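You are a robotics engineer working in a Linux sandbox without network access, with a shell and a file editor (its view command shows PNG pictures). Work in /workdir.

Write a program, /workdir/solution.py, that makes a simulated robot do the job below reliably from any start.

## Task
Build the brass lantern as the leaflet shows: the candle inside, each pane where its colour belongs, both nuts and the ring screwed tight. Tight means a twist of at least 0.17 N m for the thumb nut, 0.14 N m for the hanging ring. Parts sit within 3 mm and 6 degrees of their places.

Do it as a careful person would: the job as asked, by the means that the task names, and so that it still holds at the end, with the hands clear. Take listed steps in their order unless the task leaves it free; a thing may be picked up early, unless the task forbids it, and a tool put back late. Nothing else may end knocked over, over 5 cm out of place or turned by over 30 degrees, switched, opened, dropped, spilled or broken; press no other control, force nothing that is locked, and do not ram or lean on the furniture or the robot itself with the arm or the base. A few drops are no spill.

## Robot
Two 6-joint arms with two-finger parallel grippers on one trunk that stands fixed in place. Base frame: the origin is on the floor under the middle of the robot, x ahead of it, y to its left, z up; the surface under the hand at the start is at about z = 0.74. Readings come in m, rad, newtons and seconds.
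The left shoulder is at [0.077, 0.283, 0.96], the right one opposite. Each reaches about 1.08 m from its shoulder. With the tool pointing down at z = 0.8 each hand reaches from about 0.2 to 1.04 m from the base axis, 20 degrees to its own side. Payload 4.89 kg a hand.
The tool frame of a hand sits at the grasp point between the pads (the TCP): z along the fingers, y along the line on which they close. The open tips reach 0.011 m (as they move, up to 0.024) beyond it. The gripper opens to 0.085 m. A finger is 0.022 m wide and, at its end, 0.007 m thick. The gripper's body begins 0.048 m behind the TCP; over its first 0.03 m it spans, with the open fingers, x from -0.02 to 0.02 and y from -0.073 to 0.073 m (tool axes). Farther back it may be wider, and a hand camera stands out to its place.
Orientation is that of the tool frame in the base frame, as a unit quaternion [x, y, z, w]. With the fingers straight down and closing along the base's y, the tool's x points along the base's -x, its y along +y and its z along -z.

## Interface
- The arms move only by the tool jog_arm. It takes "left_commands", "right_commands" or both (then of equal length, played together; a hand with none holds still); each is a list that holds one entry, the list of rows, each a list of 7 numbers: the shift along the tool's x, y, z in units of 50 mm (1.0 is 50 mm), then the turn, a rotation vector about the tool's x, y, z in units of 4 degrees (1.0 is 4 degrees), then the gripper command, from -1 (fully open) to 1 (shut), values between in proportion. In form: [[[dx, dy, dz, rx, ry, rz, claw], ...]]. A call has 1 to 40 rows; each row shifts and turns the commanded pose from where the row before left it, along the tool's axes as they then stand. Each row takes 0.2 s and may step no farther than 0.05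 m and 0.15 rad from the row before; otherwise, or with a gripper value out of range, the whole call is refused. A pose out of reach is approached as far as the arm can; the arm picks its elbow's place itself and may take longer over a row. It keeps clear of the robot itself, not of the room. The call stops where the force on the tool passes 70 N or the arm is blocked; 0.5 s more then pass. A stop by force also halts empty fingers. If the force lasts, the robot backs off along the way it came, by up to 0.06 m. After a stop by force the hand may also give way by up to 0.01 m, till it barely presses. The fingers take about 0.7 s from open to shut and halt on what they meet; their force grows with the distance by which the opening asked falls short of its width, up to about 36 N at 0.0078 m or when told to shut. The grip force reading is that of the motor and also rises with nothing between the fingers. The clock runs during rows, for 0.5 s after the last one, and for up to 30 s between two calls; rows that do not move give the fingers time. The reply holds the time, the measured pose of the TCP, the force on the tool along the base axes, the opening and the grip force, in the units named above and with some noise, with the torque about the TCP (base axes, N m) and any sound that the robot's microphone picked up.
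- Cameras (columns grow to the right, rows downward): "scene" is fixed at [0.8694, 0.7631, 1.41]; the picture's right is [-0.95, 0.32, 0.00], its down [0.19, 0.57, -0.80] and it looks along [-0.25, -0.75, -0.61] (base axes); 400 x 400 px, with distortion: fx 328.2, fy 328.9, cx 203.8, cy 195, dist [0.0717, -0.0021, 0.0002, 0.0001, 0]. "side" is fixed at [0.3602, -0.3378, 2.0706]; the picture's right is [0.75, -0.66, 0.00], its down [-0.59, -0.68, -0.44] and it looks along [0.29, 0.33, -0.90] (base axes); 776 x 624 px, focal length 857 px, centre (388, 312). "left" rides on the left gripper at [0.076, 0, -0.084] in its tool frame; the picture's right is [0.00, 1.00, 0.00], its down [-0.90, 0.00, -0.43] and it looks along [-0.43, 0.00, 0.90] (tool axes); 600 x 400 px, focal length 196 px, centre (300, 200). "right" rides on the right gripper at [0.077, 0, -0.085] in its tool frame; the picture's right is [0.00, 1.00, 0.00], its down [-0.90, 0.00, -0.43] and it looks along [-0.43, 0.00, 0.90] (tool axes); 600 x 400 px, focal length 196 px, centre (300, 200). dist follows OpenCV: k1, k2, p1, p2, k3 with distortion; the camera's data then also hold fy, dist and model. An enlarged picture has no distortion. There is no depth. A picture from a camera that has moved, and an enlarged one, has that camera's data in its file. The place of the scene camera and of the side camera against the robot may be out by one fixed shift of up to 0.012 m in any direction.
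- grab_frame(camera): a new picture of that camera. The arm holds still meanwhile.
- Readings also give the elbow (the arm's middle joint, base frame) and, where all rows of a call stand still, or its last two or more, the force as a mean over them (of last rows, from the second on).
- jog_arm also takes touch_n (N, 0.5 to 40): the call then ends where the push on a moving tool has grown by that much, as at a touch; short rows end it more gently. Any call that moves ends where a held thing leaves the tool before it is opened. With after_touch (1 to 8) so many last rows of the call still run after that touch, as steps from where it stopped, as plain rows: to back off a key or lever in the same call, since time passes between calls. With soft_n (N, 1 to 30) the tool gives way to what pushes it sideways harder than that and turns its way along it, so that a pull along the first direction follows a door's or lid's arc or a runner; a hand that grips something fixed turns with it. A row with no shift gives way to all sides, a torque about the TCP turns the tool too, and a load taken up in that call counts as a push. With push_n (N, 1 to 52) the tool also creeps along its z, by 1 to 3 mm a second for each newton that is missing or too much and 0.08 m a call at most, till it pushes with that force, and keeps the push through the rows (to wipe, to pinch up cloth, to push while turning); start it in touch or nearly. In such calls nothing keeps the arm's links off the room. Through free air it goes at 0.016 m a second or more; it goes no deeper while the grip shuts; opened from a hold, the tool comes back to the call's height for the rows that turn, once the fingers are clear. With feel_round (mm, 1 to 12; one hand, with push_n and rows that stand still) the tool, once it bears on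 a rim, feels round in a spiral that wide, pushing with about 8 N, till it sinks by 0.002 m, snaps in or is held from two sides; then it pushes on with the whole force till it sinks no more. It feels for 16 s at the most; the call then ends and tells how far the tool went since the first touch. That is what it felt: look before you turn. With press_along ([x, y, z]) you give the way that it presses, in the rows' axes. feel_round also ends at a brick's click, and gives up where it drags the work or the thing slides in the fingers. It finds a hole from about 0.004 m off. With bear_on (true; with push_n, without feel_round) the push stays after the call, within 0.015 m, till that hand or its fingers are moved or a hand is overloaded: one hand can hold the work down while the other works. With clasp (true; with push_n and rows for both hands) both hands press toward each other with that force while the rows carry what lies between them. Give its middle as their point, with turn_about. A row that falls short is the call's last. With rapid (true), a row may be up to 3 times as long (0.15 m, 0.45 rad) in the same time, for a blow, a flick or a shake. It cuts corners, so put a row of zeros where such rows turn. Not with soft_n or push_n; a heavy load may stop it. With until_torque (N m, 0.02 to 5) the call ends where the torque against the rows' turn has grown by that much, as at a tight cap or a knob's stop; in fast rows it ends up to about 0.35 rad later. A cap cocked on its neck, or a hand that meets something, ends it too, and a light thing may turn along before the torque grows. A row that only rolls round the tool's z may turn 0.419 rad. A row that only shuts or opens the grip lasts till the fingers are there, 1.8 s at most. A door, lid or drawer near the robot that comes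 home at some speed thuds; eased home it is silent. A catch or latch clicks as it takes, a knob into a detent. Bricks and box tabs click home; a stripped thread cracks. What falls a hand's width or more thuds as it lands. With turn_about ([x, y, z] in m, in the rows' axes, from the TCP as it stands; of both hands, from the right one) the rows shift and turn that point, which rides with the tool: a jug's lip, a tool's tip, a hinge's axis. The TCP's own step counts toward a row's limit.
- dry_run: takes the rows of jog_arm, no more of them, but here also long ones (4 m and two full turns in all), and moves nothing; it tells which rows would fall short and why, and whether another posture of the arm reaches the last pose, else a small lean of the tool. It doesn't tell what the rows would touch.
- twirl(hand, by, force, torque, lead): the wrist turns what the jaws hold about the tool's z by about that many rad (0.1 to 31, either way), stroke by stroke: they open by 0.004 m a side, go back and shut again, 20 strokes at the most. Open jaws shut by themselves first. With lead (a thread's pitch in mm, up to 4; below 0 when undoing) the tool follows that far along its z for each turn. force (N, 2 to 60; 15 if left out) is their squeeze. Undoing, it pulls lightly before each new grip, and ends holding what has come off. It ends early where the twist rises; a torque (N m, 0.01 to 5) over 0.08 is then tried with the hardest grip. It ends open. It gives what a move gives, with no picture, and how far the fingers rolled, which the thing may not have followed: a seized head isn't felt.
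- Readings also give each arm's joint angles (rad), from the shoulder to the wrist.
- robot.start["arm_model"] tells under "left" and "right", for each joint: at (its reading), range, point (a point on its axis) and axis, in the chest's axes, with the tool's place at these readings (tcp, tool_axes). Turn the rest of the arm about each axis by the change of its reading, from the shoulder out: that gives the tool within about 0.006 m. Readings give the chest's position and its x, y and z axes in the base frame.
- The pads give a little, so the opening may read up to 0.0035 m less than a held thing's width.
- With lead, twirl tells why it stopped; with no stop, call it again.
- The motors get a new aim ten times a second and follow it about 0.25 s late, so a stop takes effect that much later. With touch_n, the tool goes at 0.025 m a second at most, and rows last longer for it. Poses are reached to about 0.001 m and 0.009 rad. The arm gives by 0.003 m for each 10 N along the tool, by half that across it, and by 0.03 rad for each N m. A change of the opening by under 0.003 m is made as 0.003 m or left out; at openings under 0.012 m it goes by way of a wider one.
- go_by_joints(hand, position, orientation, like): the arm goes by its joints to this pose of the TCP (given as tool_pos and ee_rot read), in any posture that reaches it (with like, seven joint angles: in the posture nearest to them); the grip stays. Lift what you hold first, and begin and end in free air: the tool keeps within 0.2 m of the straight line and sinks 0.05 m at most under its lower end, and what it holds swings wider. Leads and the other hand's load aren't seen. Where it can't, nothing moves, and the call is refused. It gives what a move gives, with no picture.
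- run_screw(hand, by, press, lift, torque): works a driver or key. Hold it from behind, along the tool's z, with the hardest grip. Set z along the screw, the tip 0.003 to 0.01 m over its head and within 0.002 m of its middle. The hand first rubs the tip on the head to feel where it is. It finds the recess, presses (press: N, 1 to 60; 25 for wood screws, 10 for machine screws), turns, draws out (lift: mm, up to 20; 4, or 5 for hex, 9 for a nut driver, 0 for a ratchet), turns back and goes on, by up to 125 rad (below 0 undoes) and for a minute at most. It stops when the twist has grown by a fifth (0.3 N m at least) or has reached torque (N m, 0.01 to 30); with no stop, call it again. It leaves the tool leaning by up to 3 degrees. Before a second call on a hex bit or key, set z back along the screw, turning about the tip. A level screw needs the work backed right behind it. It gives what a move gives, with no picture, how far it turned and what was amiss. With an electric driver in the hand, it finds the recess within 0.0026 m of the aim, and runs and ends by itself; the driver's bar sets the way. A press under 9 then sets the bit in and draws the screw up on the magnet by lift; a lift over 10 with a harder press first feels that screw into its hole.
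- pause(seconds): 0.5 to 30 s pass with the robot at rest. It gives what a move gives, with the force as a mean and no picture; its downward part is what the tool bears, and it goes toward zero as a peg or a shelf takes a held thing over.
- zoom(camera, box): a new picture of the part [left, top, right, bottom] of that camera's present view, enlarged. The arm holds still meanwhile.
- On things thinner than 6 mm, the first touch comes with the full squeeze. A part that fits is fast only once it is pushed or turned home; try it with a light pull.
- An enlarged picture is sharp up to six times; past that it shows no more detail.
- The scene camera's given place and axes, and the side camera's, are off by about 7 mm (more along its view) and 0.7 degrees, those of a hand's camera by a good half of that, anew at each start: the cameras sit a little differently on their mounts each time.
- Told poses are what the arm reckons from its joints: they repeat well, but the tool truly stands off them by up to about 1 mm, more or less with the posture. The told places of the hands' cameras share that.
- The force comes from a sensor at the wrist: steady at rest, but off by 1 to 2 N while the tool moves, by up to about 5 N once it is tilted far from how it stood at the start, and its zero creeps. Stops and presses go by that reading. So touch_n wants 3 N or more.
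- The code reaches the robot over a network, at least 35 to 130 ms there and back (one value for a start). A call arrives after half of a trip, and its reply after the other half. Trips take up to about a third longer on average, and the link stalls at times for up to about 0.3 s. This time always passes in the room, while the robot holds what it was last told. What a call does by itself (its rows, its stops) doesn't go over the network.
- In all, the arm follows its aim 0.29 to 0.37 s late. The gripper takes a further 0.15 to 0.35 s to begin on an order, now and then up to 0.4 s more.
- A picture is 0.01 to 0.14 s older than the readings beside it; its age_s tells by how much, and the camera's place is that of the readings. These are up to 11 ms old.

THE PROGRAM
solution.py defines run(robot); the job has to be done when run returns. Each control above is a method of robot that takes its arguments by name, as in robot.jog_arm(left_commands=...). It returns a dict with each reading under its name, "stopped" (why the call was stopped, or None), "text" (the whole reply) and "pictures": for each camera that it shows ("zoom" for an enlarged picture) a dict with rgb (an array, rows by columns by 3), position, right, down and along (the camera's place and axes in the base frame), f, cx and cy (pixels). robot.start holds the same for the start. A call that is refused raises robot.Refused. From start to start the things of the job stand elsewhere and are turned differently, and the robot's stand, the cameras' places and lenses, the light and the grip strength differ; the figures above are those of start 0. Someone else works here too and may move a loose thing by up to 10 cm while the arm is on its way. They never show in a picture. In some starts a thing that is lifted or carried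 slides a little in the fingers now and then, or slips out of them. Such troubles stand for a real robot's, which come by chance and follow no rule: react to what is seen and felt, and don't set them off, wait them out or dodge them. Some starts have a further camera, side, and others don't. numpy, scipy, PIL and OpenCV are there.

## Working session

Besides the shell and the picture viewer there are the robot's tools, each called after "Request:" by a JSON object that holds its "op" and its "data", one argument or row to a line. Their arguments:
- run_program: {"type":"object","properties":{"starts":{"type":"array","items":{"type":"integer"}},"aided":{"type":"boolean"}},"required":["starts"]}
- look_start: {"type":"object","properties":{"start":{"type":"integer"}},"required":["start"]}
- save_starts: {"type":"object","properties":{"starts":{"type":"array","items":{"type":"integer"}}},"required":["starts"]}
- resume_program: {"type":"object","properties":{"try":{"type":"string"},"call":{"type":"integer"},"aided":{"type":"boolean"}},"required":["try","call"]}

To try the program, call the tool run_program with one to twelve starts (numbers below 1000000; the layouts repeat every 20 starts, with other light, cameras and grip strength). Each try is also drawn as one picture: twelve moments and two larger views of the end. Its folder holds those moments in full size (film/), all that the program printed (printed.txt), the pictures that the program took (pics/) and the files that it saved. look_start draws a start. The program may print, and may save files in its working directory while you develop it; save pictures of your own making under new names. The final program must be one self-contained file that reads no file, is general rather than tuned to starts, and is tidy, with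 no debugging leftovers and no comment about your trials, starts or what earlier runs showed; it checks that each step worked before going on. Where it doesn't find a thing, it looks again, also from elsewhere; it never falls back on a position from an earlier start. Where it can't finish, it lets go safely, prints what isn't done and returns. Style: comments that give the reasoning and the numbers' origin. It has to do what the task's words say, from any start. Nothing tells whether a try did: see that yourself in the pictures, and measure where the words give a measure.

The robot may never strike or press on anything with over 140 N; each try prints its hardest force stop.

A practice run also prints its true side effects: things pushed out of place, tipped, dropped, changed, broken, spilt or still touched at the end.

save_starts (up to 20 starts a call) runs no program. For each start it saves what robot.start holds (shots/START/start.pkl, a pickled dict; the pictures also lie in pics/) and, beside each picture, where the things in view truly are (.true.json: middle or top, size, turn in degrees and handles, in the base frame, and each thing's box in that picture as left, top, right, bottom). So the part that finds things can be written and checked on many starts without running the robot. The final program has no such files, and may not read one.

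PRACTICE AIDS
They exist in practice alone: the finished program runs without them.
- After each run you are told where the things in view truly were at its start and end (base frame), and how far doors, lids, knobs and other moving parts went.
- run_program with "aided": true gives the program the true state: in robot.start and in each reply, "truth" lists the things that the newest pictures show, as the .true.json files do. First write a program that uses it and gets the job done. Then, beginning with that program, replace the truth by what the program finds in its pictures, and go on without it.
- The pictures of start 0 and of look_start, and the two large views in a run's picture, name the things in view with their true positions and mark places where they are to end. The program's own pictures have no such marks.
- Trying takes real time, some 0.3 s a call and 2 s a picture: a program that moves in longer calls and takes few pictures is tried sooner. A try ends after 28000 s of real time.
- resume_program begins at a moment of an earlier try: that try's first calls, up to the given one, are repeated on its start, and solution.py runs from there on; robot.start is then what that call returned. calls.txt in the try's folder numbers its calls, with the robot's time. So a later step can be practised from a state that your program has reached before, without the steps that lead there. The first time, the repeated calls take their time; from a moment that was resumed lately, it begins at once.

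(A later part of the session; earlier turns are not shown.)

Request:
{"op": "run_program", "data": {
  "starts": [32,38,21,26]
}}

```text
start 32: the program crashed; ended at 158 s after 83 calls; force stops 0; side effects: lantern roof is still touched; picture: runs/012_start32/film.png
truly, at the start (base frame, m): lantern frame middle [0.691, 0.047, 0.814], turned -88.0 degrees; green pane middle [0.793, 0.399, 0.802], turned -99.0 degrees; red pane middle [0.782, 0.325, 0.802], turned -99.0 degrees; blue pane middle [0.77, 0.251, 0.802], turned -99.0 degrees; red pane middle [0.693, -0.187, 0.802], turned -79.0 degrees; blue pane middle [0.707, -0.261, 0.802], turned -79.0 degrees; green pane middle [0.721, -0.335, 0.802], turned -79.0 degrees; pillar candle middle [0.568, 0.022, 0.776], turned 98.0 degrees; lantern roof middle [0.565, -0.214, 0.781], turned 94.0 degrees; thumb nut middle [0.68, 0.331, 0.755], turned -100.0 degrees; thumb nut middle [0.572, 0.144, 0.755], turned 101.0 degrees; hanging ring middle [0.738, -0.096, 0.748], turned 114.0 degrees; pane rack middle [0.782, 0.325, 0.753], turned -99.0 degrees; pane rack middle [0.707, -0.261, 0.753], turned -79.0 degrees
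truly, at the end (base frame, m): lantern frame middle [0.691, 0.047, 0.814], turned -88.0 degrees; green pane middle [0.793, 0.399, 0.802], turned -99.0 degrees; red pane middle [0.782, 0.325, 0.802], turned -99.0 degrees; blue pane middle [0.77, 0.251, 0.802], turned -99.0 degrees; red pane middle [0.693, -0.187, 0.802], turned -79.0 degrees; blue pane middle [0.707, -0.261, 0.802], turned -79.0 degrees; green pane middle [0.721, -0.335, 0.802], turned -79.0 degrees; pillar candle middle [0.568, 0.022, 0.776], turned 98.0 degrees; lantern roof middle [0.448, -0.519, 1.02], turned 90.0 degrees; thumb nut middle [0.68, 0.331, 0.755], turned -100.0 degrees; thumb nut middle [0.572, 0.144, 0.755], turned 101.0 degrees; hanging ring middle [0.738, -0.096, 0.748], turned 114.0 degrees
Traceback (most recent call last):
  File "solution.py", line 1450, in run
    Job(robot).build()
    ~~~~~~~~~~~~~~~~^^
  File "solution.py", line 1441, in build
    self.insist(self.add, kind, colour, places)
    ~~~~~~~~~~~^^^^^^^^^^^^^^^^^^^^^^^^^^^^^^^^
  File "solution.py", line 1131, in insist
    self.withdraw()
    ~~~~~~~~~~~~~^^
  File "solution.py", line 1151, in withdraw
    self.set_down(hand)
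    ~~~~~~~~~~~~~^^^^^^
  File "solution.py", line 1272, in set_down
    cost, T = self.setting(hand, thing, inv(hand.held), self.free_spot(thing), self.obstacles())
                                                        ~~~~~~~~~~~~~~^^^^^^^
  File "solution.py", line 1053, in free_spot
    raise Trouble(f"there is no room to set the {thing} down")
<run_path>.Trouble: there is no room to set the roof down

start 38: the program crashed; ended at 471 s after 222 calls; force stops 0; side effects: none; picture: runs/012_start38/film.png
truly, at the start (base frame, m): lantern frame middle [0.798, 0.045, 0.814], turned 178.0 degrees; green pane middle [0.829, 0.338, 0.802], turned -80.0 degrees; red pane middle [0.842, 0.264, 0.802], turned -80.0 degrees; blue pane middle [0.855, 0.191, 0.802], turned -80.0 degrees; red pane middle [0.824, -0.15, 0.802], turned -88.0 degrees; blue pane middle [0.828, -0.225, 0.802], turned -88.0 degrees; green pane middle [0.831, -0.3, 0.802], turned -88.0 degrees; pillar candle middle [0.722, 0.275, 0.776], turned -7.0 degrees; lantern roof middle [0.635, -0.216, 0.781], turned 41.0 degrees; thumb nut middle [0.696, 0.221, 0.755], turned 54.0 degrees; thumb nut middle [0.583, 0.432, 0.755], turned -8.0 degrees; hanging ring middle [0.642, -0.016, 0.748], turned 125.0 degrees; pane rack middle [0.828, -0.225, 0.753], turned -88.0 degrees; pane rack middle [0.842, 0.264, 0.753], turned -80.0 degrees
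truly, at the end (base frame, m): lantern frame middle [0.802, 0.046, 0.814], turned 174.0 degrees; green pane middle [0.829, 0.338, 0.802], turned -80.0 degrees; red pane middle [0.842, 0.264, 0.802], turned -80.0 degrees; blue pane middle [0.855, 0.191, 0.802], turned -80.0 degrees; red pane middle [0.824, -0.15, 0.802], turned -88.0 degrees; blue pane middle [0.828, -0.225, 0.802], turned -88.0 degrees; green pane middle [0.831, -0.3, 0.802], turned -88.0 degrees; pillar candle middle [0.722, 0.275, 0.776], turned -7.0 degrees; lantern roof middle [0.803, 0.045, 0.915], turned -6.0 degrees; thumb nut middle [0.696, 0.221, 0.755], turned 54.0 degrees; thumb nut middle [0.882, 0.038, 0.892], turned -59.0 degrees; hanging ring middle [0.803, 0.045, 0.975], turned 159.0 degrees; leaflet middle [1.024, 0.061, 0.873], turned -96.0 degrees; pane rack middle [0.842, 0.264, 0.753], turned -80.0 degrees; pane rack middle [0.828, -0.225, 0.753], turned -88.0 degrees
Traceback (most recent call last):
  File "solution.py", line 1450, in run
    Job(robot).build()
    ~~~~~~~~~~~~~~~~^^
  File "solution.py", line 1443, in build
    self.insist(self.screw)
    ~~~~~~~~~~~^^^^^^^^^^^^
  File "solution.py", line 1134, in insist
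    return step(*args)
  File "solution.py", line 1516, in _screw
    _,hand,run,skip=min(options,key=first); n=round(np.degrees(kind.period)/15)
                    ~~~^^^^^^^^^^^^^^^^^^^
ValueError: min() iterable argument is empty

start 21: the program crashed; ended at 469 s after 203 calls; force stops 0; side effects: none; picture: runs/012_start21/film.png
truly, at the start (base frame, m): lantern frame middle [0.689, 0.058, 0.814], turned 4.0 degrees; green pane middle [0.754, 0.342, 0.802], turned -69.0 degrees; red pane middle [0.781, 0.272, 0.802], turned -69.0 degrees; blue pane middle [0.808, 0.202, 0.802], turned -69.0 degrees; red pane middle [0.783, -0.107, 0.802], turned -73.0 degrees; blue pane middle [0.805, -0.178, 0.802], turned -73.0 degrees; green pane middle [0.827, -0.25, 0.802], turned -73.0 degrees; pillar candle middle [0.538, 0.215, 0.776], turned 173.0 degrees; lantern roof middle [0.632, -0.198, 0.781], turned 179.0 degrees; thumb nut middle [0.609, 0.207, 0.755], turned 0.0 degrees; thumb nut middle [0.655, 0.407, 0.755], turned -156.0 degrees; hanging ring middle [0.639, -0.097, 0.748], turned 99.0 degrees; pane rack middle [0.781, 0.272, 0.753], turned -69.0 degrees; pane rack middle [0.805, -0.178, 0.753], turned -73.0 degrees; leaflet middle [1.019, 0.063, 0.873], turned -88.0 degrees
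truly, at the end (base frame, m): lantern frame middle [0.69, 0.059, 0.814], turned 5.0 degrees; green pane middle [0.754, 0.342, 0.802], turned -69.0 degrees; red pane middle [0.781, 0.272, 0.802], turned -69.0 degrees; blue pane middle [0.808, 0.202, 0.802], turned -69.0 degrees; red pane middle [0.783, -0.107, 0.802], turned -73.0 degrees; blue pane middle [0.805, -0.178, 0.802], turned -73.0 degrees; green pane middle [0.827, -0.25, 0.802], turned -73.0 degrees; pillar candle middle [0.538, 0.215, 0.776], turned 173.0 degrees; lantern roof middle [0.691, 0.059, 0.915], turned -175.0 degrees; thumb nut middle [0.77, 0.065, 0.892], turned -22.0 degrees; thumb nut middle [0.655, 0.407, 0.755], turned -156.0 degrees; hanging ring middle [0.691, 0.059, 0.975], turned -160.0 degrees; pane rack middle [0.781, 0.272, 0.753], turned -69.0 degrees; leaflet middle [1.019, 0.063, 0.873], turned -88.0 degrees; pane rack middle [0.805, -0.178, 0.753], turned -73.0 degrees
Traceback (most recent call last):
  File "solution.py", line 1450, in run
    Job(robot).build()
    ~~~~~~~~~~~~~~~~^^
  File "solution.py", line 1443, in build
    self.insist(self.screw)
    ~~~~~~~~~~~^^^^^^^^^^^^
  File "solution.py", line 1134, in insist
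    return step(*args)
  File "solution.py", line 1516, in _screw
    _,hand,run,skip=min(options,key=first); n=round(np.degrees(kind.period)/15)
                    ~~~^^^^^^^^^^^^^^^^^^^
ValueError: min() iterable argument is empty

start 26: the program crashed; ended at 404 s after 179 calls; force stops 0; side effects: none; picture: runs/012_start26/film.png
truly, at the start (base frame, m): lantern frame middle [0.641, -0.008, 0.814], turned 99.0 degrees; green pane middle [0.63, 0.294, 0.802], turned -68.0 degrees; red pane middle [0.658, 0.225, 0.802], turned -68.0 degrees; blue pane middle [0.687, 0.155, 0.802], turned -68.0 degrees; red pane middle [0.73, -0.192, 0.802], turned -95.0 degrees; blue pane middle [0.723, -0.267, 0.802], turned -95.0 degrees; green pane middle [0.716, -0.341, 0.802], turned -95.0 degrees; pillar candle middle [0.481, 0.182, 0.776], turned 6.0 degrees; lantern roof middle [0.56, -0.354, 0.781], turned 95.0 degrees; thumb nut middle [0.598, 0.418, 0.755], turned 159.0 degrees; thumb nut middle [0.5, 0.028, 0.755], turned -107.0 degrees; hanging ring middle [0.524, -0.142, 0.748], turned -99.0 degrees; pane rack middle [0.723, -0.267, 0.753], turned -95.0 degrees; pane rack middle [0.658, 0.225, 0.753], turned -68.0 degrees; leaflet middle [0.915, -0.069, 0.873], turned -79.0 degrees
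truly, at the end (base frame, m): lantern frame middle [0.641, -0.007, 0.814], turned 98.0 degrees; green pane middle [0.63, 0.294, 0.802], turned -68.0 degrees; red pane middle [0.658, 0.225, 0.802], turned -68.0 degrees; blue pane middle [0.687, 0.155, 0.802], turned -68.0 degrees; red pane middle [0.73, -0.192, 0.802], turned -95.0 degrees; blue pane middle [0.723, -0.267, 0.802], turned -95.0 degrees; green pane middle [0.716, -0.341, 0.802], turned -95.0 degrees; pillar candle middle [0.481, 0.182, 0.776], turned 6.0 degrees; lantern roof middle [0.641, -0.008, 0.915], turned 98.0 degrees; thumb nut middle [0.629, 0.072, 0.892], turned 43.0 degrees; thumb nut middle [0.5, 0.028, 0.755], turned -107.0 degrees; hanging ring middle [0.641, -0.008, 0.975], turned -142.0 degrees; leaflet middle [0.915, -0.069, 0.873], turned -79.0 degrees; pane rack middle [0.658, 0.225, 0.753], turned -68.0 degrees; pane rack middle [0.723, -0.267, 0.753], turned -95.0 degrees
Traceback (most recent call last):
  File "solution.py", line 1450, in run
    Job(robot).build()
    ~~~~~~~~~~~~~~~~^^
  File "solution.py", line 1443, in build
    self.insist(self.screw)
    ~~~~~~~~~~~^^^^^^^^^^^^
  File "solution.py", line 1134, in insist
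    return step(*args)
  File "solution.py", line 1516, in _screw
    _,hand,run,skip=min(options,key=first); n=round(np.degrees(kind.period)/15)
                    ~~~^^^^^^^^^^^^^^^^^^^
ValueError: min() iterable argument is empty
```

```bash
cd /workdir; wc -l src/*.py; cut -c1-210 runs/012_start21/log.txt | sed -n '25,400p' | grep -v "^    \[.*jog_arm . [0-9]*  t.*w=85"
```

```text
  174 src/a_geom.py
  168 src/b_parts.py
  187 src/c_vision.py
  220 src/d_hand.py
  185 src/e_survey.py
  159 src/f_plan.py
  357 src/g_job.py
   32 src/y_exp.py
   59 src/z_dev.py
 1541 total
CALIBRATED left 0.2903616556973664 [-3.91 -3.2  -4.67] [-0.   -0.37 -0.15]
SPOT 0.64 [ 0.63 -0.2 ] [('roof', 1, 0.89)]
SPOT 0.65 [ 0.81 -0.18] [('rack', 1, 0.85)]
SPOT 0.56 [0.78 0.27] [('rack', 1, 0.82)]
PANE 0.69 green
PANE 0.7 blue
PANE 0.79 red
PANE 0.77 blue
PANE 0.8 red
PANE 0.81 green
SPOT 0.92 [0.61 0.21] [('nut', 1, 0.88), ('nut', 0, 0.41), ('ring', 1, 0.3), ('ring', 0, 0.16)]
SPOT 0.9 [0.66 0.41] [('nut', 1, 0.87), ('nut', 0, 0.52), ('ring', 1, 0.28), ('ring', 0, 0.14)]
SPOT 0.83 [0.54 0.21] [('candle', 1, 0.88), ('candle', 0, 0.32), ('ring', 1, 0.29), ('ring', 0, 0.24)]
SPOT 0.76 [ 0.64 -0.1 ] [('ring', 1, 0.08), ('ring', 0, 0.63)]
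FOUND frame [690.34  58.25]; roof [ 632.66 -197.84]; rack [ 806.64 -177.78]; rack [782.85 272.83]; green pane [ 828.77 -249.44]; blue pane [ 806.64 -177.78]; red pane [ 784.51 -106.12]; blue pane [810.05 202.93
PLAN roof 0 0.6 right
    [37] jog_arm r 1  t=85.4 p=[ 449.7 -519.6 1060.1] F=[0.  0.2 0.3] T=[-0.02 -0.02 -0.02] w=42.0 q7=-0.59
    [38] jog_arm r 15  t=89.2 p=[ 632.  -197.2  876.8] F=[0.  0.  0.4] T=[-0.01 -0.05 -0.01] w=42.0 q7=-0.349
LOCATE 009_locate_roof roof q 0.96  moved [-1.24 -0.45  0.  ] [-0.    0.   -0.37]
    [40] jog_arm r 15 {'touch_n': 4} t=93.5 p=[ 631.2 -197.5  821.4] F=[-0.1  0.   0.4] T=[-0.01 -0.06  0.  ] w=42.0 q7=-0.349
    [41] jog_arm r 1  t=95.7 p=[ 631.2 -197.5  821.5] F=[-0.1  0.3  0.4] T=[-0.07 -0.03 -0.01] w=23.7 q7=-0.349
    [42] jog_arm r 4  t=97.6 p=[ 631.7 -197.5  846.1] F=[-0.2 -0.1  0.5] T=[ 0.   -0.05 -0.01] w=0.0 q7=-0.349 STOP stopped in row 4 (right hand): the held thing left the tool; the commanded pose is now the mea
TROUBLE the roof slipped out of the right hand
    [44] jog_arm r 1  t=100.3 p=[ 631.7 -197.5  845.8] F=[0.  0.  0.9] T=[-0.02 -0.01 -0.02] w=12.0 q7=-0.349
    [45] jog_arm r 21  t=105.3 p=[ 631.9 -197.4 1060.2] F=[-0.5  0.4 -0.1] T=[-0.07 -0.11 -0.03] w=12.0 q7=-0.349
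    [46] jog_arm r 10  t=108.1 p=[ 450.6 -519.5 1060.2] F=[-0.2  0.3  0.3] T=[-0.04 -0.05 -0.04] w=12.0 q7=-0.59
LANTERN 0.8062851518362365 [0.11 0.18 0.  ] [ 0.   -0.   -0.11]
SPOT 0.58 [ 0.64 -0.2 ] [('roof', 1, 0.87)]
SPOT 0.62 [ 0.81 -0.18] [('rack', 1, 0.83)]
SPOT 0.62 [0.78 0.27] [('rack', 1, 0.85)]
PANE 0.76 green
PANE 0.81 blue
PANE 0.81 red
PANE 0.79 blue
PANE 0.8 red
PANE 0.78 green
SPOT 0.92 [0.61 0.21] [('nut', 1, 0.77), ('nut', 0, 0.35), ('ring', 0, 0.07)]
SPOT 0.91 [0.66 0.41] [('nut', 1, 0.86), ('nut', 0, 0.48), ('ring', 0, 0.14)]
SPOT 0.84 [0.54 0.22] [('candle', 1, 0.85), ('candle', 0, 0.24), ('ring', 1, 0.27), ('ring', 0, 0.15)]
SPOT 0.78 [ 0.64 -0.1 ] [('ring', 1, 0.09), ('ring', 0, 0.64)]
FOUND frame [690.44  58.44]; roof [ 633.53 -199.2 ]; rack [ 806.67 -178.19]; rack [782.71 272.78]; green pane [ 828.78 -249.86]; blue pane [ 806.67 -178.19]; red pane [ 784.56 -106.52]; blue pane [809.84 202.85
PLAN roof 0 0.6 right
    [66] jog_arm r 1  t=148.6 p=[ 450.8 -519.6 1061.5] F=[-0.6  0.1  0.3] T=[-0.01 -0.09 -0.01] w=42.0 q7=-0.586
    [67] jog_arm r 15  t=152.4 p=[ 633.3 -198.8  876.6] F=[-0.2  0.2  0.6] T=[-0.01 -0.06 -0.01] w=42.0 q7=0.126
LOCATE 018_locate_roof roof q 0.97  moved [-0.21 -0.1   0.  ] [-0.    0.   -0.24]
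    [69] jog_arm r 14 {'touch_n': 4} t=156.4 p=[ 634.  -198.9  821.6] F=[-0.1  0.1  0.5] T=[-0.01 -0.02 -0.01] w=42.0 q7=0.122
    [70] jog_arm r 1  t=158.0 p=[ 634.  -198.9  821.6] F=[-0.3  0.4  0.3] T=[-0.04 -0.02 -0.01] w=23.7 q7=0.122
    [71] jog_arm r 4  t=159.6 p=[ 633.5 -199.1  846.1] F=[-0.5  0.1 -1.7] T=[-0.01 -0.09 -0.06] w=23.7 q7=0.122
    [72] jog_arm r 9  t=162.2 p=[ 634.2 -198.9 1059.9] F=[ 0.   0.3 -2.4] T=[-0.04 -0.03 -0.03] w=23.7 q7=0.122
    [73] jog_arm r 10  t=165.0 p=[691.   59.  984.1] F=[-0.1  0.1 -1.5] T=[-0.02 -0.04 -0.03] w=23.7 q7=0.4
    [75] jog_arm r 6 {'touch_n': 4} t=171.7 p=[691.3  58.9 974.7] F=[-0.1  0.2 -1.5] T=[-0.02 -0.06 -0.03] w=23.7 q7=0.4
OWN 019_own_frame frame q 0.88  moved [ 0.36 -0.13  0.  ] [ 0.    0.   -0.29]
SIDE 020_side_frame frame q 0.79  moved [-0.69  0.56 -0.49] [0.01 0.01 0.15]
HELD 021_held_roof roof q 0.8 [0.88, 0.7] moved [ 0.06 -0.15  0.37] [-0.23  0.02 -0.19]
MISS [-0.18  0.05  0.36] [-0.25  0.11  0.15]
    [78] jog_arm r 1  t=174.1 p=[691.6  58.2 972.9] F=[-0.2  0.1 -1.9] T=[ 0.   -0.05  0.01] w=23.7 q7=0.4
    [79] jog_arm r 12 {'touch_n': 5} t=177.2 p=[690.6  58.6 955.8] F=[-0.1  0.  -1.4] T=[-0.04 -0.06  0.  ] w=23.7 q7=0.398 STOP stopped in row 12 (right hand): the force on the tool changed by as much as was a
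TOUCH 0.5
    [80] jog_arm r 1  t=178.6 p=[690.6  58.6 955.8] F=[ 0.  -0.1  0.3] T=[ 0.01 -0.01 -0.01] w=36.0 q7=0.398
    [81] jog_arm r 6  t=180.6 p=[ 690.6   58.5 1059.5] F=[ 0.   0.6 -0.2] T=[-0.08 -0.02 -0.04] w=36.0 q7=0.398
INSPECTED 023_inspected_roof roof q 0.76  moved [ 0.5  -0.07 -0.27] [ 0. -0.  0.]
INSPECT (np.float64(0.7649508085421534), np.float64(-0.00027036453569384555))
PLAN nut 0 0.5 left
    [83] jog_arm r 16  t=186.0 p=[ 448.9 -519.3 1059.4] F=[0.  0.4 0.6] T=[-0.03  0.01 -0.02] w=36.0 q7=-0.59
    [84] jog_arm l 1  t=187.6 p=[ 694.6  234.2 1126. ] F=[ 0.4  3.  -0.4] T=[-0.38  0.05 -0.03] w=42.4 q7=-1.785
    [85] jog_arm l 23  t=192.9 p=[608.5 207.4 831.1] F=[ 0.2 -0.1 -0.1] T=[0.02 0.02 0.01] w=42.4 q7=-0.124
LOCATE 024_locate_nut nut q 0.88  moved [ 0.18 -0.29 -0.  ] [-0.  0. -0.]
    [87] jog_arm l 15 {'touch_n': 4} t=196.9 p=[609.8 207.3 775.7] F=[-0.4 -0.2  0. ] T=[ 0.04 -0.07  0.01] w=42.4 q7=-0.126
    [88] jog_arm l 1  t=198.5 p=[609.8 207.2 775.8] F=[-0.2 -0.5  0.4] T=[ 0.04 -0.04  0.01] w=24.8 q7=-0.126
    [89] jog_arm l 4  t=200.1 p=[609.4 207.4 800.2] F=[ 0.5  0.9 -0.9] T=[-0.12  0.06 -0.03] w=24.8 q7=-0.126
    [90] jog_arm l 10  t=202.8 p=[ 609.7  207.3 1059.9] F=[-0.2  0.5 -1.8] T=[-0.07 -0.03 -0.02] w=24.8 q7=-0.126
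    [91] jog_arm l 9  t=205.6 p=[ 770.4   64.6 1006.7] F=[-0.1  0.3 -0.4] T=[-0.03 -0.03  0.  ] w=24.8 q7=0.108
    [94] jog_arm l 19 {'touch_n': 4} t=215.5 p=[770.4  64.6 928. ] F=[ 1.2  0.1 -0.3] T=[0.   0.16 0.  ] w=24.8 q7=0.106
OWN 025_own_frame frame q 0.96  moved [ 0.44 -0.07  0.  ] [0.   0.   0.68]
SIDE 026_side_frame frame q 0.85  moved [-1.82  1.79  0.66] [ 0.06  0.13 -0.26]
HELD 027_held_nut nut q 0.76 [0.75, 0.56] moved [ 1.14 -0.13 -0.89] [ 0.2  -0.01  0.  ]
MISS [ 0.85 -0.91 -1.25] [ 0.3   0.02 -0.64]
    [97] jog_arm l 4  t=218.8 p=[769.2  65.8 929.2] F=[-0.4  1.  -0.6] T=[-0.14 -0.07  0.  ] w=24.8 q7=0.112
OWN 029_own_frame frame q 0.97  moved [-0.21 -0.17 -0.  ] [ 0.    0.   -0.12]
SIDE 030_side_frame frame q 0.82  moved [-1.75  1.87  0.83] [ 0.07  0.12 -0.23]
HELD 031_held_nut nut q 0.77 [0.76, 0.66] moved [ 0.06 -0.03 -0.13] [0.1  0.07 0.02]
MISS [ 0.01  0.48 -0.2 ] [0.06 0.05 0.08]
    [100] jog_arm l 1  t=221.6 p=[769.4  64.8 928.3] F=[-0.1  0.7 -0.4] T=[-0.1  -0.03  0.  ] w=24.8 q7=0.113
    [101] jog_arm l 8 {'touch_n': 5} t=223.7 p=[769.7  64.9 918.5] F=[1.2 0.3 0.7] T=[-0.08  0.03  0.01] w=24.8 q7=0.113 STOP stopped in row 8 (left hand): the force on the tool changed by as much as was asked;
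TOUCH 4.7
    [102] jog_arm l 1  t=225.0 p=[769.7  64.9 918.5] F=[0.5 0.1 0.8] T=[-0.03  0.05  0.01] w=36.4 q7=0.113
    [103] jog_arm l 7  t=227.2 p=[ 769.6   65.7 1060.2] F=[ 0.   0.4 -0.2] T=[-0.05 -0.02 -0.01] w=36.4 q7=0.112
INSPECTED 033_inspected_nut nut q 0.67  moved [ 0.02 -0.02 -0.4 ] [0. 0. 0.]
INSPECT (np.float64(0.6711447156455385), np.float64(-0.00040167381747469033))
SCREW nut left 22 0
    [106] jog_arm l 24  t=238.4 p=[770.3  64.8 958.3] F=[ 0.1  0.2 -0.2] T=[-0.03  0.    0.01] w=36.4 q7=2.737
    [107] jog_arm l 11 {'touch_n': 4} t=241.3 p=[770.7  64.8 918.7] F=[0.1 0.1 0.1] T=[0. 0. 0.] w=36.4 q7=2.737
    [108] jog_arm l 1  t=242.7 p=[770.4  64.4 918.9] F=[-2.1 -3.   0.7] T=[ 0.02 -0.07  0.  ] w=24.8 q7=2.737
    [109] jog_arm l 1  t=243.7 p=[770.4  64.4 918.9] F=[-1.9 -3.   0.5] T=[-0.03 -0.04  0.01] w=24.8 q7=2.737
    [110] jog_arm l 21 {'until_torque': 0.1} t=248.7 p=[770.3  64.8 917.8] F=[-0.3 -1.4 -0.4] T=[ 0.05 -0.04  0.01] w=24.8 q7=-2.756
TOTAL 5.493
    [111] jog_arm l 1  t=250.1 p=[770.3  64.8 917.8] F=[ 0.2  0.3 -0.6] T=[-0.04  0.01 -0.01] w=35.6 q7=-2.758
    [112] jog_arm l 23  t=255.4 p=[770.6  64.7 919. ] F=[ 0.3  0.4 -0.8] T=[-0.05  0.03 -0.01] w=35.6 q7=2.735
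    [113] jog_arm l 1  t=256.8 p=[770.4  64.5 919.2] F=[-1.5 -2.8 -0.6] T=[-0.05  0.03  0.  ] w=24.8 q7=2.735
    [114] jog_arm l 1  t=257.8 p=[770.4  64.5 919.2] F=[-2.5 -2.6  1.6] T=[-0.04 -0.02  0.01] w=24.8 q7=2.735
    [115] jog_arm l 21 {'until_torque': 0.1} t=262.8 p=[770.2  65.  918.3] F=[-0.1 -0.8  0.1] T=[-0.01 -0.03  0.01] w=24.8 q7=-2.758
TOTAL 10.986
    [116] jog_arm l 1  t=264.1 p=[770.2  65.  918.3] F=[0.2 0.  0.1] T=[ 0.    0.   -0.01] w=35.6 q7=-2.759
    [117] jog_arm l 23  t=269.5 p=[770.7  64.9 919. ] F=[0.5 0.3 0.9] T=[-0.04  0.06 -0.01] w=35.6 q7=2.737
    [118] jog_arm l 1  t=270.9 p=[770.4  64.6 919.1] F=[-0.7 -1.2  0.9] T=[-0.01  0.07 -0.01] w=24.8 q7=2.735
    [119] jog_arm l 1  t=271.9 p=[770.4  64.6 919.1] F=[-2.2 -3.6  2.7] T=[0.02 0.04 0.01] w=24.8 q7=2.735
    [120] jog_arm l 21 {'until_torque': 0.1} t=276.8 p=[770.5  65.  918.3] F=[0.1 0.2 0.6] T=[-0.33  0.02  0.01] w=24.8 q7=-2.758
TOTAL 16.479
    [121] jog_arm l 1  t=278.2 p=[770.5  64.9 918.3] F=[0.6 0.6 0.7] T=[-0.08  0.06 -0.01] w=35.6 q7=-2.759
    [122] jog_arm l 23  t=283.6 p=[770.5  65.  919.3] F=[-0.3  0.3  0.3] T=[-0.03 -0.07 -0.01] w=35.6 q7=2.735
    [123] jog_arm l 1  t=285.2 p=[770.2  64.6 919.4] F=[-1.2 -1.4  1.1] T=[-0.03  0.01 -0.01] w=24.8 q7=2.735
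    [124] jog_arm l 1  t=286.1 p=[770.3  64.7 919.4] F=[-2.3 -3.6  2.3] T=[0.01 0.02 0.  ] w=24.8 q7=2.735
    [125] jog_arm l 21 {'until_torque': 0.1} t=291.5 p=[770.5  64.9 918.6] F=[ 0.9 -0.3  0. ] T=[-0.07  0.09  0.01] w=24.8 q7=-2.759
TOTAL 21.973
    [126] jog_arm l 1  t=292.9 p=[770.5  64.9 918.6] F=[0.5 0.4 0.2] T=[-0.06  0.06 -0.01] w=35.6 q7=-2.759
    [127] jog_arm l 23  t=298.3 p=[770.7  65.  919.3] F=[-0.1 -0.2  0. ] T=[ 0.04 -0.04  0.  ] w=35.6 q7=2.733
    [128] jog_arm l 1  t=299.6 p=[770.6  64.8 919.4] F=[-0.7 -0.3  0.6] T=[ 0.02  0.03 -0.01] w=24.8 q7=2.731
    [129] jog_arm l 1  t=300.6 p=[770.6  64.8 919.4] F=[ 0.  -0.1  2.3] T=[ 0.01  0.06 -0.01] w=24.8 q7=2.733
    [130] jog_arm l 21 {'until_torque': 0.1} t=305.6 p=[770.5  65.1 918.2] F=[ 0.  -0.1 -0.5] T=[-0.05 -0.05  0.01] w=24.8 q7=-2.763
TOTAL 27.469
    [131] jog_arm l 1  t=306.9 p=[770.5  65.1 918.2] F=[ 0.   0.5 -0.4] T=[-0.06 -0.02  0.  ] w=35.6 q7=-2.763
    [132] jog_arm l 23  t=312.3 p=[770.4  65.1 918.4] F=[ 0.2 -0.1  0.1] T=[0.04 0.01 0.  ] w=35.6 q7=2.738
    [133] jog_arm l 1  t=313.7 p=[770.3  64.9 918.5] F=[-0.4 -1.   0.3] T=[ 0.03  0.   -0.01] w=24.8 q7=2.738
    [134] jog_arm l 1  t=314.7 p=[770.3  64.9 918.5] F=[-0.8 -0.8  0.5] T=[0.01 0.03 0.  ] w=24.8 q7=2.738
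    [135] jog_arm l 21 {'until_torque': 0.1} t=320.1 p=[770.3  65.1 917.7] F=[ 0.5 -0.4 -0.2] T=[0.   0.05 0.02] w=24.8 q7=-2.759
TOTAL 32.966
    [136] jog_arm l 1  t=321.4 p=[770.3  64.9 917.7] F=[ 0.7  0.6 -0.4] T=[-0.06  0.07  0.  ] w=35.6 q7=-2.761
    [137] jog_arm l 23  t=326.8 p=[770.9  65.3 919. ] F=[0.1 0.7 0.1] T=[-0.08  0.   -0.01] w=35.6 q7=2.735
    [138] jog_arm l 1  t=328.2 p=[770.6  64.8 919.2] F=[-1.5 -1.3  1.1] T=[-0.06  0.03 -0.02] w=24.8 q7=2.735
    [139] jog_arm l 1  t=329.2 p=[770.6  64.8 919.2] F=[-1.  -1.8  0.2] T=[-0.03 -0.01 -0.01] w=24.8 q7=2.735
    [140] jog_arm l 21 {'until_torque': 0.1} t=333.9 p=[770.4  65.5 918.5] F=[-0.3 -0.2 -0.4] T=[ 0.01 -0.03 -0.07] w=24.8 q7=-2.066 STOP stopped in row 21 (left hand): the torque grew by the amount asked; the 
TOTAL 37.767
    [141] jog_arm l 4  t=335.5 p=[770.4  65.5 918.5] F=[ 0.6 -0.8  0.5] T=[ 0.09 -0.03  0.05] w=24.8 q7=-2.091
    [142] jog_arm l 4  t=337.1 p=[770.5  65.5 918.5] F=[0.4 0.6 0.4] T=[-0.06  0.    0.07] w=24.8 q7=-2.135
    [143] jog_arm l 4  t=338.7 p=[770.4  65.5 918.3] F=[ 0.2  0.1 -0.5] T=[ 0.   -0.01  0.07] w=24.8 q7=-2.169
    [144] jog_arm l 4  t=340.2 p=[770.4  65.5 918.3] F=[0.4 0.3 0.3] T=[0.01 0.03 0.08] w=24.8 q7=-2.211
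    [145] jog_arm l 4  t=341.8 p=[770.4  65.4 918.3] F=[ 0.3  0.2 -0.3] T=[-0.01 -0.04  0.12] w=24.8 q7=-2.251
    [146] jog_arm l 4  t=343.4 p=[770.4  65.4 918.3] F=[ 0.1 -0.2  0.2] T=[-0.14  0.03  0.17] w=24.8 q7=-2.293
    [147] jog_arm l 4  t=344.9 p=[770.4  65.4 918.3] F=[0.4 0.9 0.4] T=[-0.04  0.03  0.19] w=24.8 q7=-2.328
    [148] jog_arm l 4  t=346.5 p=[770.4  65.4 918.3] F=[0.2 1.  0.9] T=[ 0.05 -0.04  0.16] w=24.8 q7=-2.367
    [149] jog_arm l 4  t=348.1 p=[770.5  65.3 918.3] F=[ 0.8 -0.8  0.2] T=[0.07 0.09 0.21] w=24.8 q7=-2.405
    [150] jog_arm l 4  t=349.7 p=[770.5  65.3 918.3] F=[ 0.4 -0.9 -0.2] T=[-0.06 -0.05  0.27] w=24.8 q7=-2.445
    [151] jog_arm l 4  t=351.3 p=[770.6  65.3 918.3] F=[0.2 0.2 0.4] T=[-0.14  0.05  0.28] w=24.8 q7=-2.484
    [152] jog_arm l 4  t=352.8 p=[770.6  65.3 918.3] F=[ 0.9 -0.2  0.3] T=[0.01 0.02 0.22] w=24.8 q7=-2.527
    [153] jog_arm l 4  t=354.4 p=[770.6  65.2 918.3] F=[0.6 0.4 0.4] T=[-0.06  0.02  0.22] w=24.8 q7=-2.566
    [154] jog_arm l 4  t=356.0 p=[770.6  65.2 918.3] F=[ 0.5  0.  -0.1] T=[ 0.05 -0.02  0.27] w=24.8 q7=-2.608
    [155] jog_arm l 1  t=357.4 p=[770.6  65.2 918.3] F=[-0.1 -0.3  0.1] T=[ 0.07 -0.02  0.  ] w=35.6 q7=-2.616
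    [156] jog_arm l 7  t=359.5 p=[ 770.    65.7 1060. ] F=[ 0.3  0.3 -0.3] T=[-0.02  0.02 -0.01] w=35.6 q7=-2.616
INSPECTED 034_inspected_nut nut q 0.58  moved [ 0.02 -0.01 -1.03] [-0.  0. -0.]
FINAL (np.float64(0.5772570708974696), np.float64(-0.0010341418563556415))
PLAN LYING ring 2.0 right
    [159] jog_arm l 23  t=372.2 p=[ 443.4  515.  1059.8] F=[ 0.3  0.2 -0.4] T=[-0.01  0.03  0.  ] w=35.6 q7=-0.581
    [160] jog_arm r 1  t=373.8 p=[ 771.6 -117.  1086.1] F=[-0.8  0.3  1.7] T=[-0.18 -0.17 -0.06] w=44.0 q7=-1.543
    [161] jog_arm r 24  t=379.4 p=[618.4 -99.1 820.4] F=[0.1 0.1 0.2] T=[-0.01  0.   -0.01] w=44.0 q7=0.236
LOCATE 035_locate_ring ring q 0.9  moved [-2.03  0.02  0.07] [-0.    4.45 -1.24]
    [163] jog_arm r 15 {'touch_n': 4} t=383.5 p=[ 618.7 -100.3  765.2] F=[0.3 0.3 0.7] T=[-0.02  0.02 -0.01] w=44.0 q7=0.155
    [164] jog_arm r 1  t=385.1 p=[ 618.6 -100.3  765.2] F=[-0.3  0.3  1.1] T=[-0.03 -0.04 -0.01] w=25.6 q7=0.155
    [165] jog_arm r 4  t=386.7 p=[ 618.5 -100.5  790.1] F=[ 0.2  0.  -0.1] T=[ 0.02  0.01 -0.04] w=25.6 q7=0.155
    [166] jog_arm r 10  t=389.4 p=[ 618.6 -100.5 1059.8] F=[ 0.3  0.4 -0.5] T=[-0.07  0.03 -0.02] w=25.6 q7=0.155
    [167] jog_arm r 19  t=394.1 p=[ 500.1  -26.6 1093.7] F=[-0.9  0.2  1.5] T=[-0.27 -0.16 -0.08] w=25.6 q7=-1.33
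IN GIVER 036_ingiver_ring ring q 0.75  moved [ 0.05  1.93 -0.92] [ 2.65 -0.25 -2.28]
    [169] jog_arm l 1  t=395.6 p=[ 443.5  514.9 1059.8] F=[0.6 0.7 0.1] T=[-0.08  0.06  0.  ] w=23.7 q7=-0.581
    [170] jog_arm l 11  t=398.6 p=[ 499.8  114.3 1181. ] F=[ 0.5  4.1 -0.2] T=[-0.37  0.07 -0.06] w=23.7 q7=-0.138
    [171] jog_arm l 4  t=400.2 p=[ 499.8   56.1 1141.4] F=[0.2 3.4 0. ] T=[-0.28  0.03 -0.02] w=23.7 q7=0.096
FROM TAKER 037_fromtaker_ring ring q 0.9  moved [-1.58 -0.37 -1.03] [-0.22  0.59 -0.49]
    [173] jog_arm l 13 {'touch_n': 4} t=403.8 p=[ 501.3   17.2 1112.5] F=[ 0.9  3.3 -0.4] T=[-0.32  0.09 -0.1 ] w=23.7 q7=0.243
    [174] jog_arm l 1  t=405.3 p=[ 501.4   17.3 1112.5] F=[ 0.9  3.2 -0.1] T=[-0.23  0.08 -0.07] w=5.6 q7=0.227
    [175] jog_arm r 1  t=406.7 p=[ 500.2  -26.5 1093.5] F=[-0.9  0.3  2.2] T=[-0.26 -0.18 -0.09] w=43.5 q7=-1.33
    [176] jog_arm r 4  t=408.3 p=[ 500.7  -81.7 1135.8] F=[-1.3  0.6  1.7] T=[-0.27 -0.17 -0.12] w=43.5 q7=-1.525
    [177] jog_arm r 20  t=413.1 p=[ 450.7 -520.  1059.5] F=[0.  0.2 0.6] T=[-0.01 -0.01 -0.02] w=43.5 q7=-0.588
    [178] jog_arm l 20  t=418.0 p=[555.2 -75.7 806.7] F=[0.3 1.  1.2] T=[-0.13  0.03  0.01] w=5.6 q7=0.079
    [179] jog_arm l 16 {'touch_n': 4} t=421.2 p=[555.5 -75.9 786.7] F=[0.6 0.8 0.7] T=[-0.11  0.07  0.01] w=5.6 q7=0.079 STOP stopped in row 13 (left hand): the force on the tool changed by as much as was asked
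    [180] jog_arm l 1  t=422.6 p=[555.5 -75.9 786.7] F=[1.1 0.4 0.2] T=[-0.05  0.14  0.01] w=22.8 q7=0.079
    [181] jog_arm l 10  t=425.4 p=[ 555.3  -76.5 1060.3] F=[ 0.1 -0.4 -0.3] T=[ 0.07  0.   -0.01] w=22.8 q7=0.079
PLAN ring 0 3.0 right
    [182] jog_arm l 15  t=431.8 p=[ 451.8  519.2 1061.7] F=[0.5 0.3 0.2] T=[-0.03  0.04 -0.01] w=22.8 q7=-0.588
    [183] jog_arm r 1  t=433.2 p=[ 450.7 -519.8 1059.5] F=[0.1 0.2 0.3] T=[-0.03 -0.01 -0.01] w=23.7 q7=-0.588
    [184] jog_arm r 18  t=437.6 p=[555.9 -75.2 830.8] F=[0.2 0.3 0.6] T=[-0.05 -0.01 -0.01] w=23.7 q7=0.911
LOCATE 038_locate_ring ring q 0.92  moved [0.45 0.33 0.  ] [-0.   -0.    0.06]
    [186] jog_arm r 14 {'touch_n': 4} t=441.5 p=[555.4 -75.2 776.9] F=[-0.4  0.1  1.3] T=[-0.03 -0.09 -0.02] w=23.7 q7=0.911
    [187] jog_arm r 1  t=443.1 p=[555.5 -75.1 777.2] F=[-0.1  0.1  2.9] T=[ 0.01 -0.02 -0.03] w=6.0 q7=0.911
    [188] jog_arm r 4  t=444.7 p=[555.  -75.3 801. ] F=[ 0.   0.2 -0.2] T=[-0.01 -0.02 -0.03] w=6.0 q7=0.911
    [189] jog_arm r 10  t=447.5 p=[ 555.2  -75.3 1059.3] F=[-0.4  0.1 -0.4] T=[-0.03 -0.07 -0.03] w=6.0 q7=0.911
    [190] jog_arm r 11  t=450.7 p=[ 692.2   58.1 1007.2] F=[-0.2  0.3  0.3] T=[-0.04 -0.06  0.  ] w=6.0 q7=0.136
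    [193] jog_arm r 5 {'touch_n': 4} t=458.1 p=[692.3  58.1 997.6] F=[0.  0.  0.4] T=[ 0.01 -0.01 -0.04] w=6.0 q7=0.136
OWN 039_own_frame frame q 0.97  moved [-0.47  1.1  -0.  ] [ 0.    0.   -0.41]
SIDE 040_side_frame frame q 0.88  moved [ 0.35  0.09 -0.38] [-0.04  0.05  0.11]
HELD 041_held_ring ring q 0.66 [0.74, 0.59] moved [ 1.   -0.09 -0.27] [ 0.01 -0.66 -0.12]
MISS [ 0.54  1.4  -0.58] [ 0.06 -0.68  0.2 ]
    [196] jog_arm r 4  t=461.0 p=[691.9  59.  997.8] F=[ 0.   0.  -0.2] T=[ 0.   -0.02 -0.01] w=6.0 q7=0.14
OWN 043_own_frame frame q 0.95  moved [ 0.03 -0.03 -0.  ] [ 0.    0.   -0.04]
SIDE 044_side_frame frame q 0.86  moved [ 0.31  0.14 -0.45] [-0.04  0.05  0.12]
HELD 045_held_ring ring q 0.67 [0.78, 0.58] moved [ 0.02 -0.   -0.02] [-0.04 -0.12 -0.1 ]
MISS [ 0.06  0.27 -0.23] [ 0.04 -0.21 -0.  ]
    [199] jog_arm r 1  t=463.3 p=[691.8  59.1 997.1] F=[-0.2 -0.3 -0.2] T=[ 0.02 -0.05 -0.01] w=6.0 q7=0.138
    [200] jog_arm r 7 {'touch_n': 5} t=465.4 p=[691.8  59.6 988.7] F=[0.2 0.7 1.2] T=[-0.07 -0.03 -0.04] w=6.0 q7=0.138 STOP stopped in row 7 (right hand): the force on the tool changed by as much as was asked;
TOUCH 3.5
    [201] jog_arm r 1  t=466.8 p=[691.8  59.6 988.7] F=[-0.3  0.   0.5] T=[ 0.   -0.07 -0.04] w=16.8 q7=0.138
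    [202] jog_arm r 5  t=468.5 p=[ 691.5   59.6 1059.7] F=[-0.1  0.1  0.4] T=[-0.02 -0.04 -0.02] w=16.8 q7=0.138
INSPECTED 047_inspected_ring ring q 0.7  moved [-0.11 -0.02 -0.55] [ 0.  0. -0.]
INSPECT (np.float64(0.6966333115172623), np.float64(-0.0005498950827311777))
```

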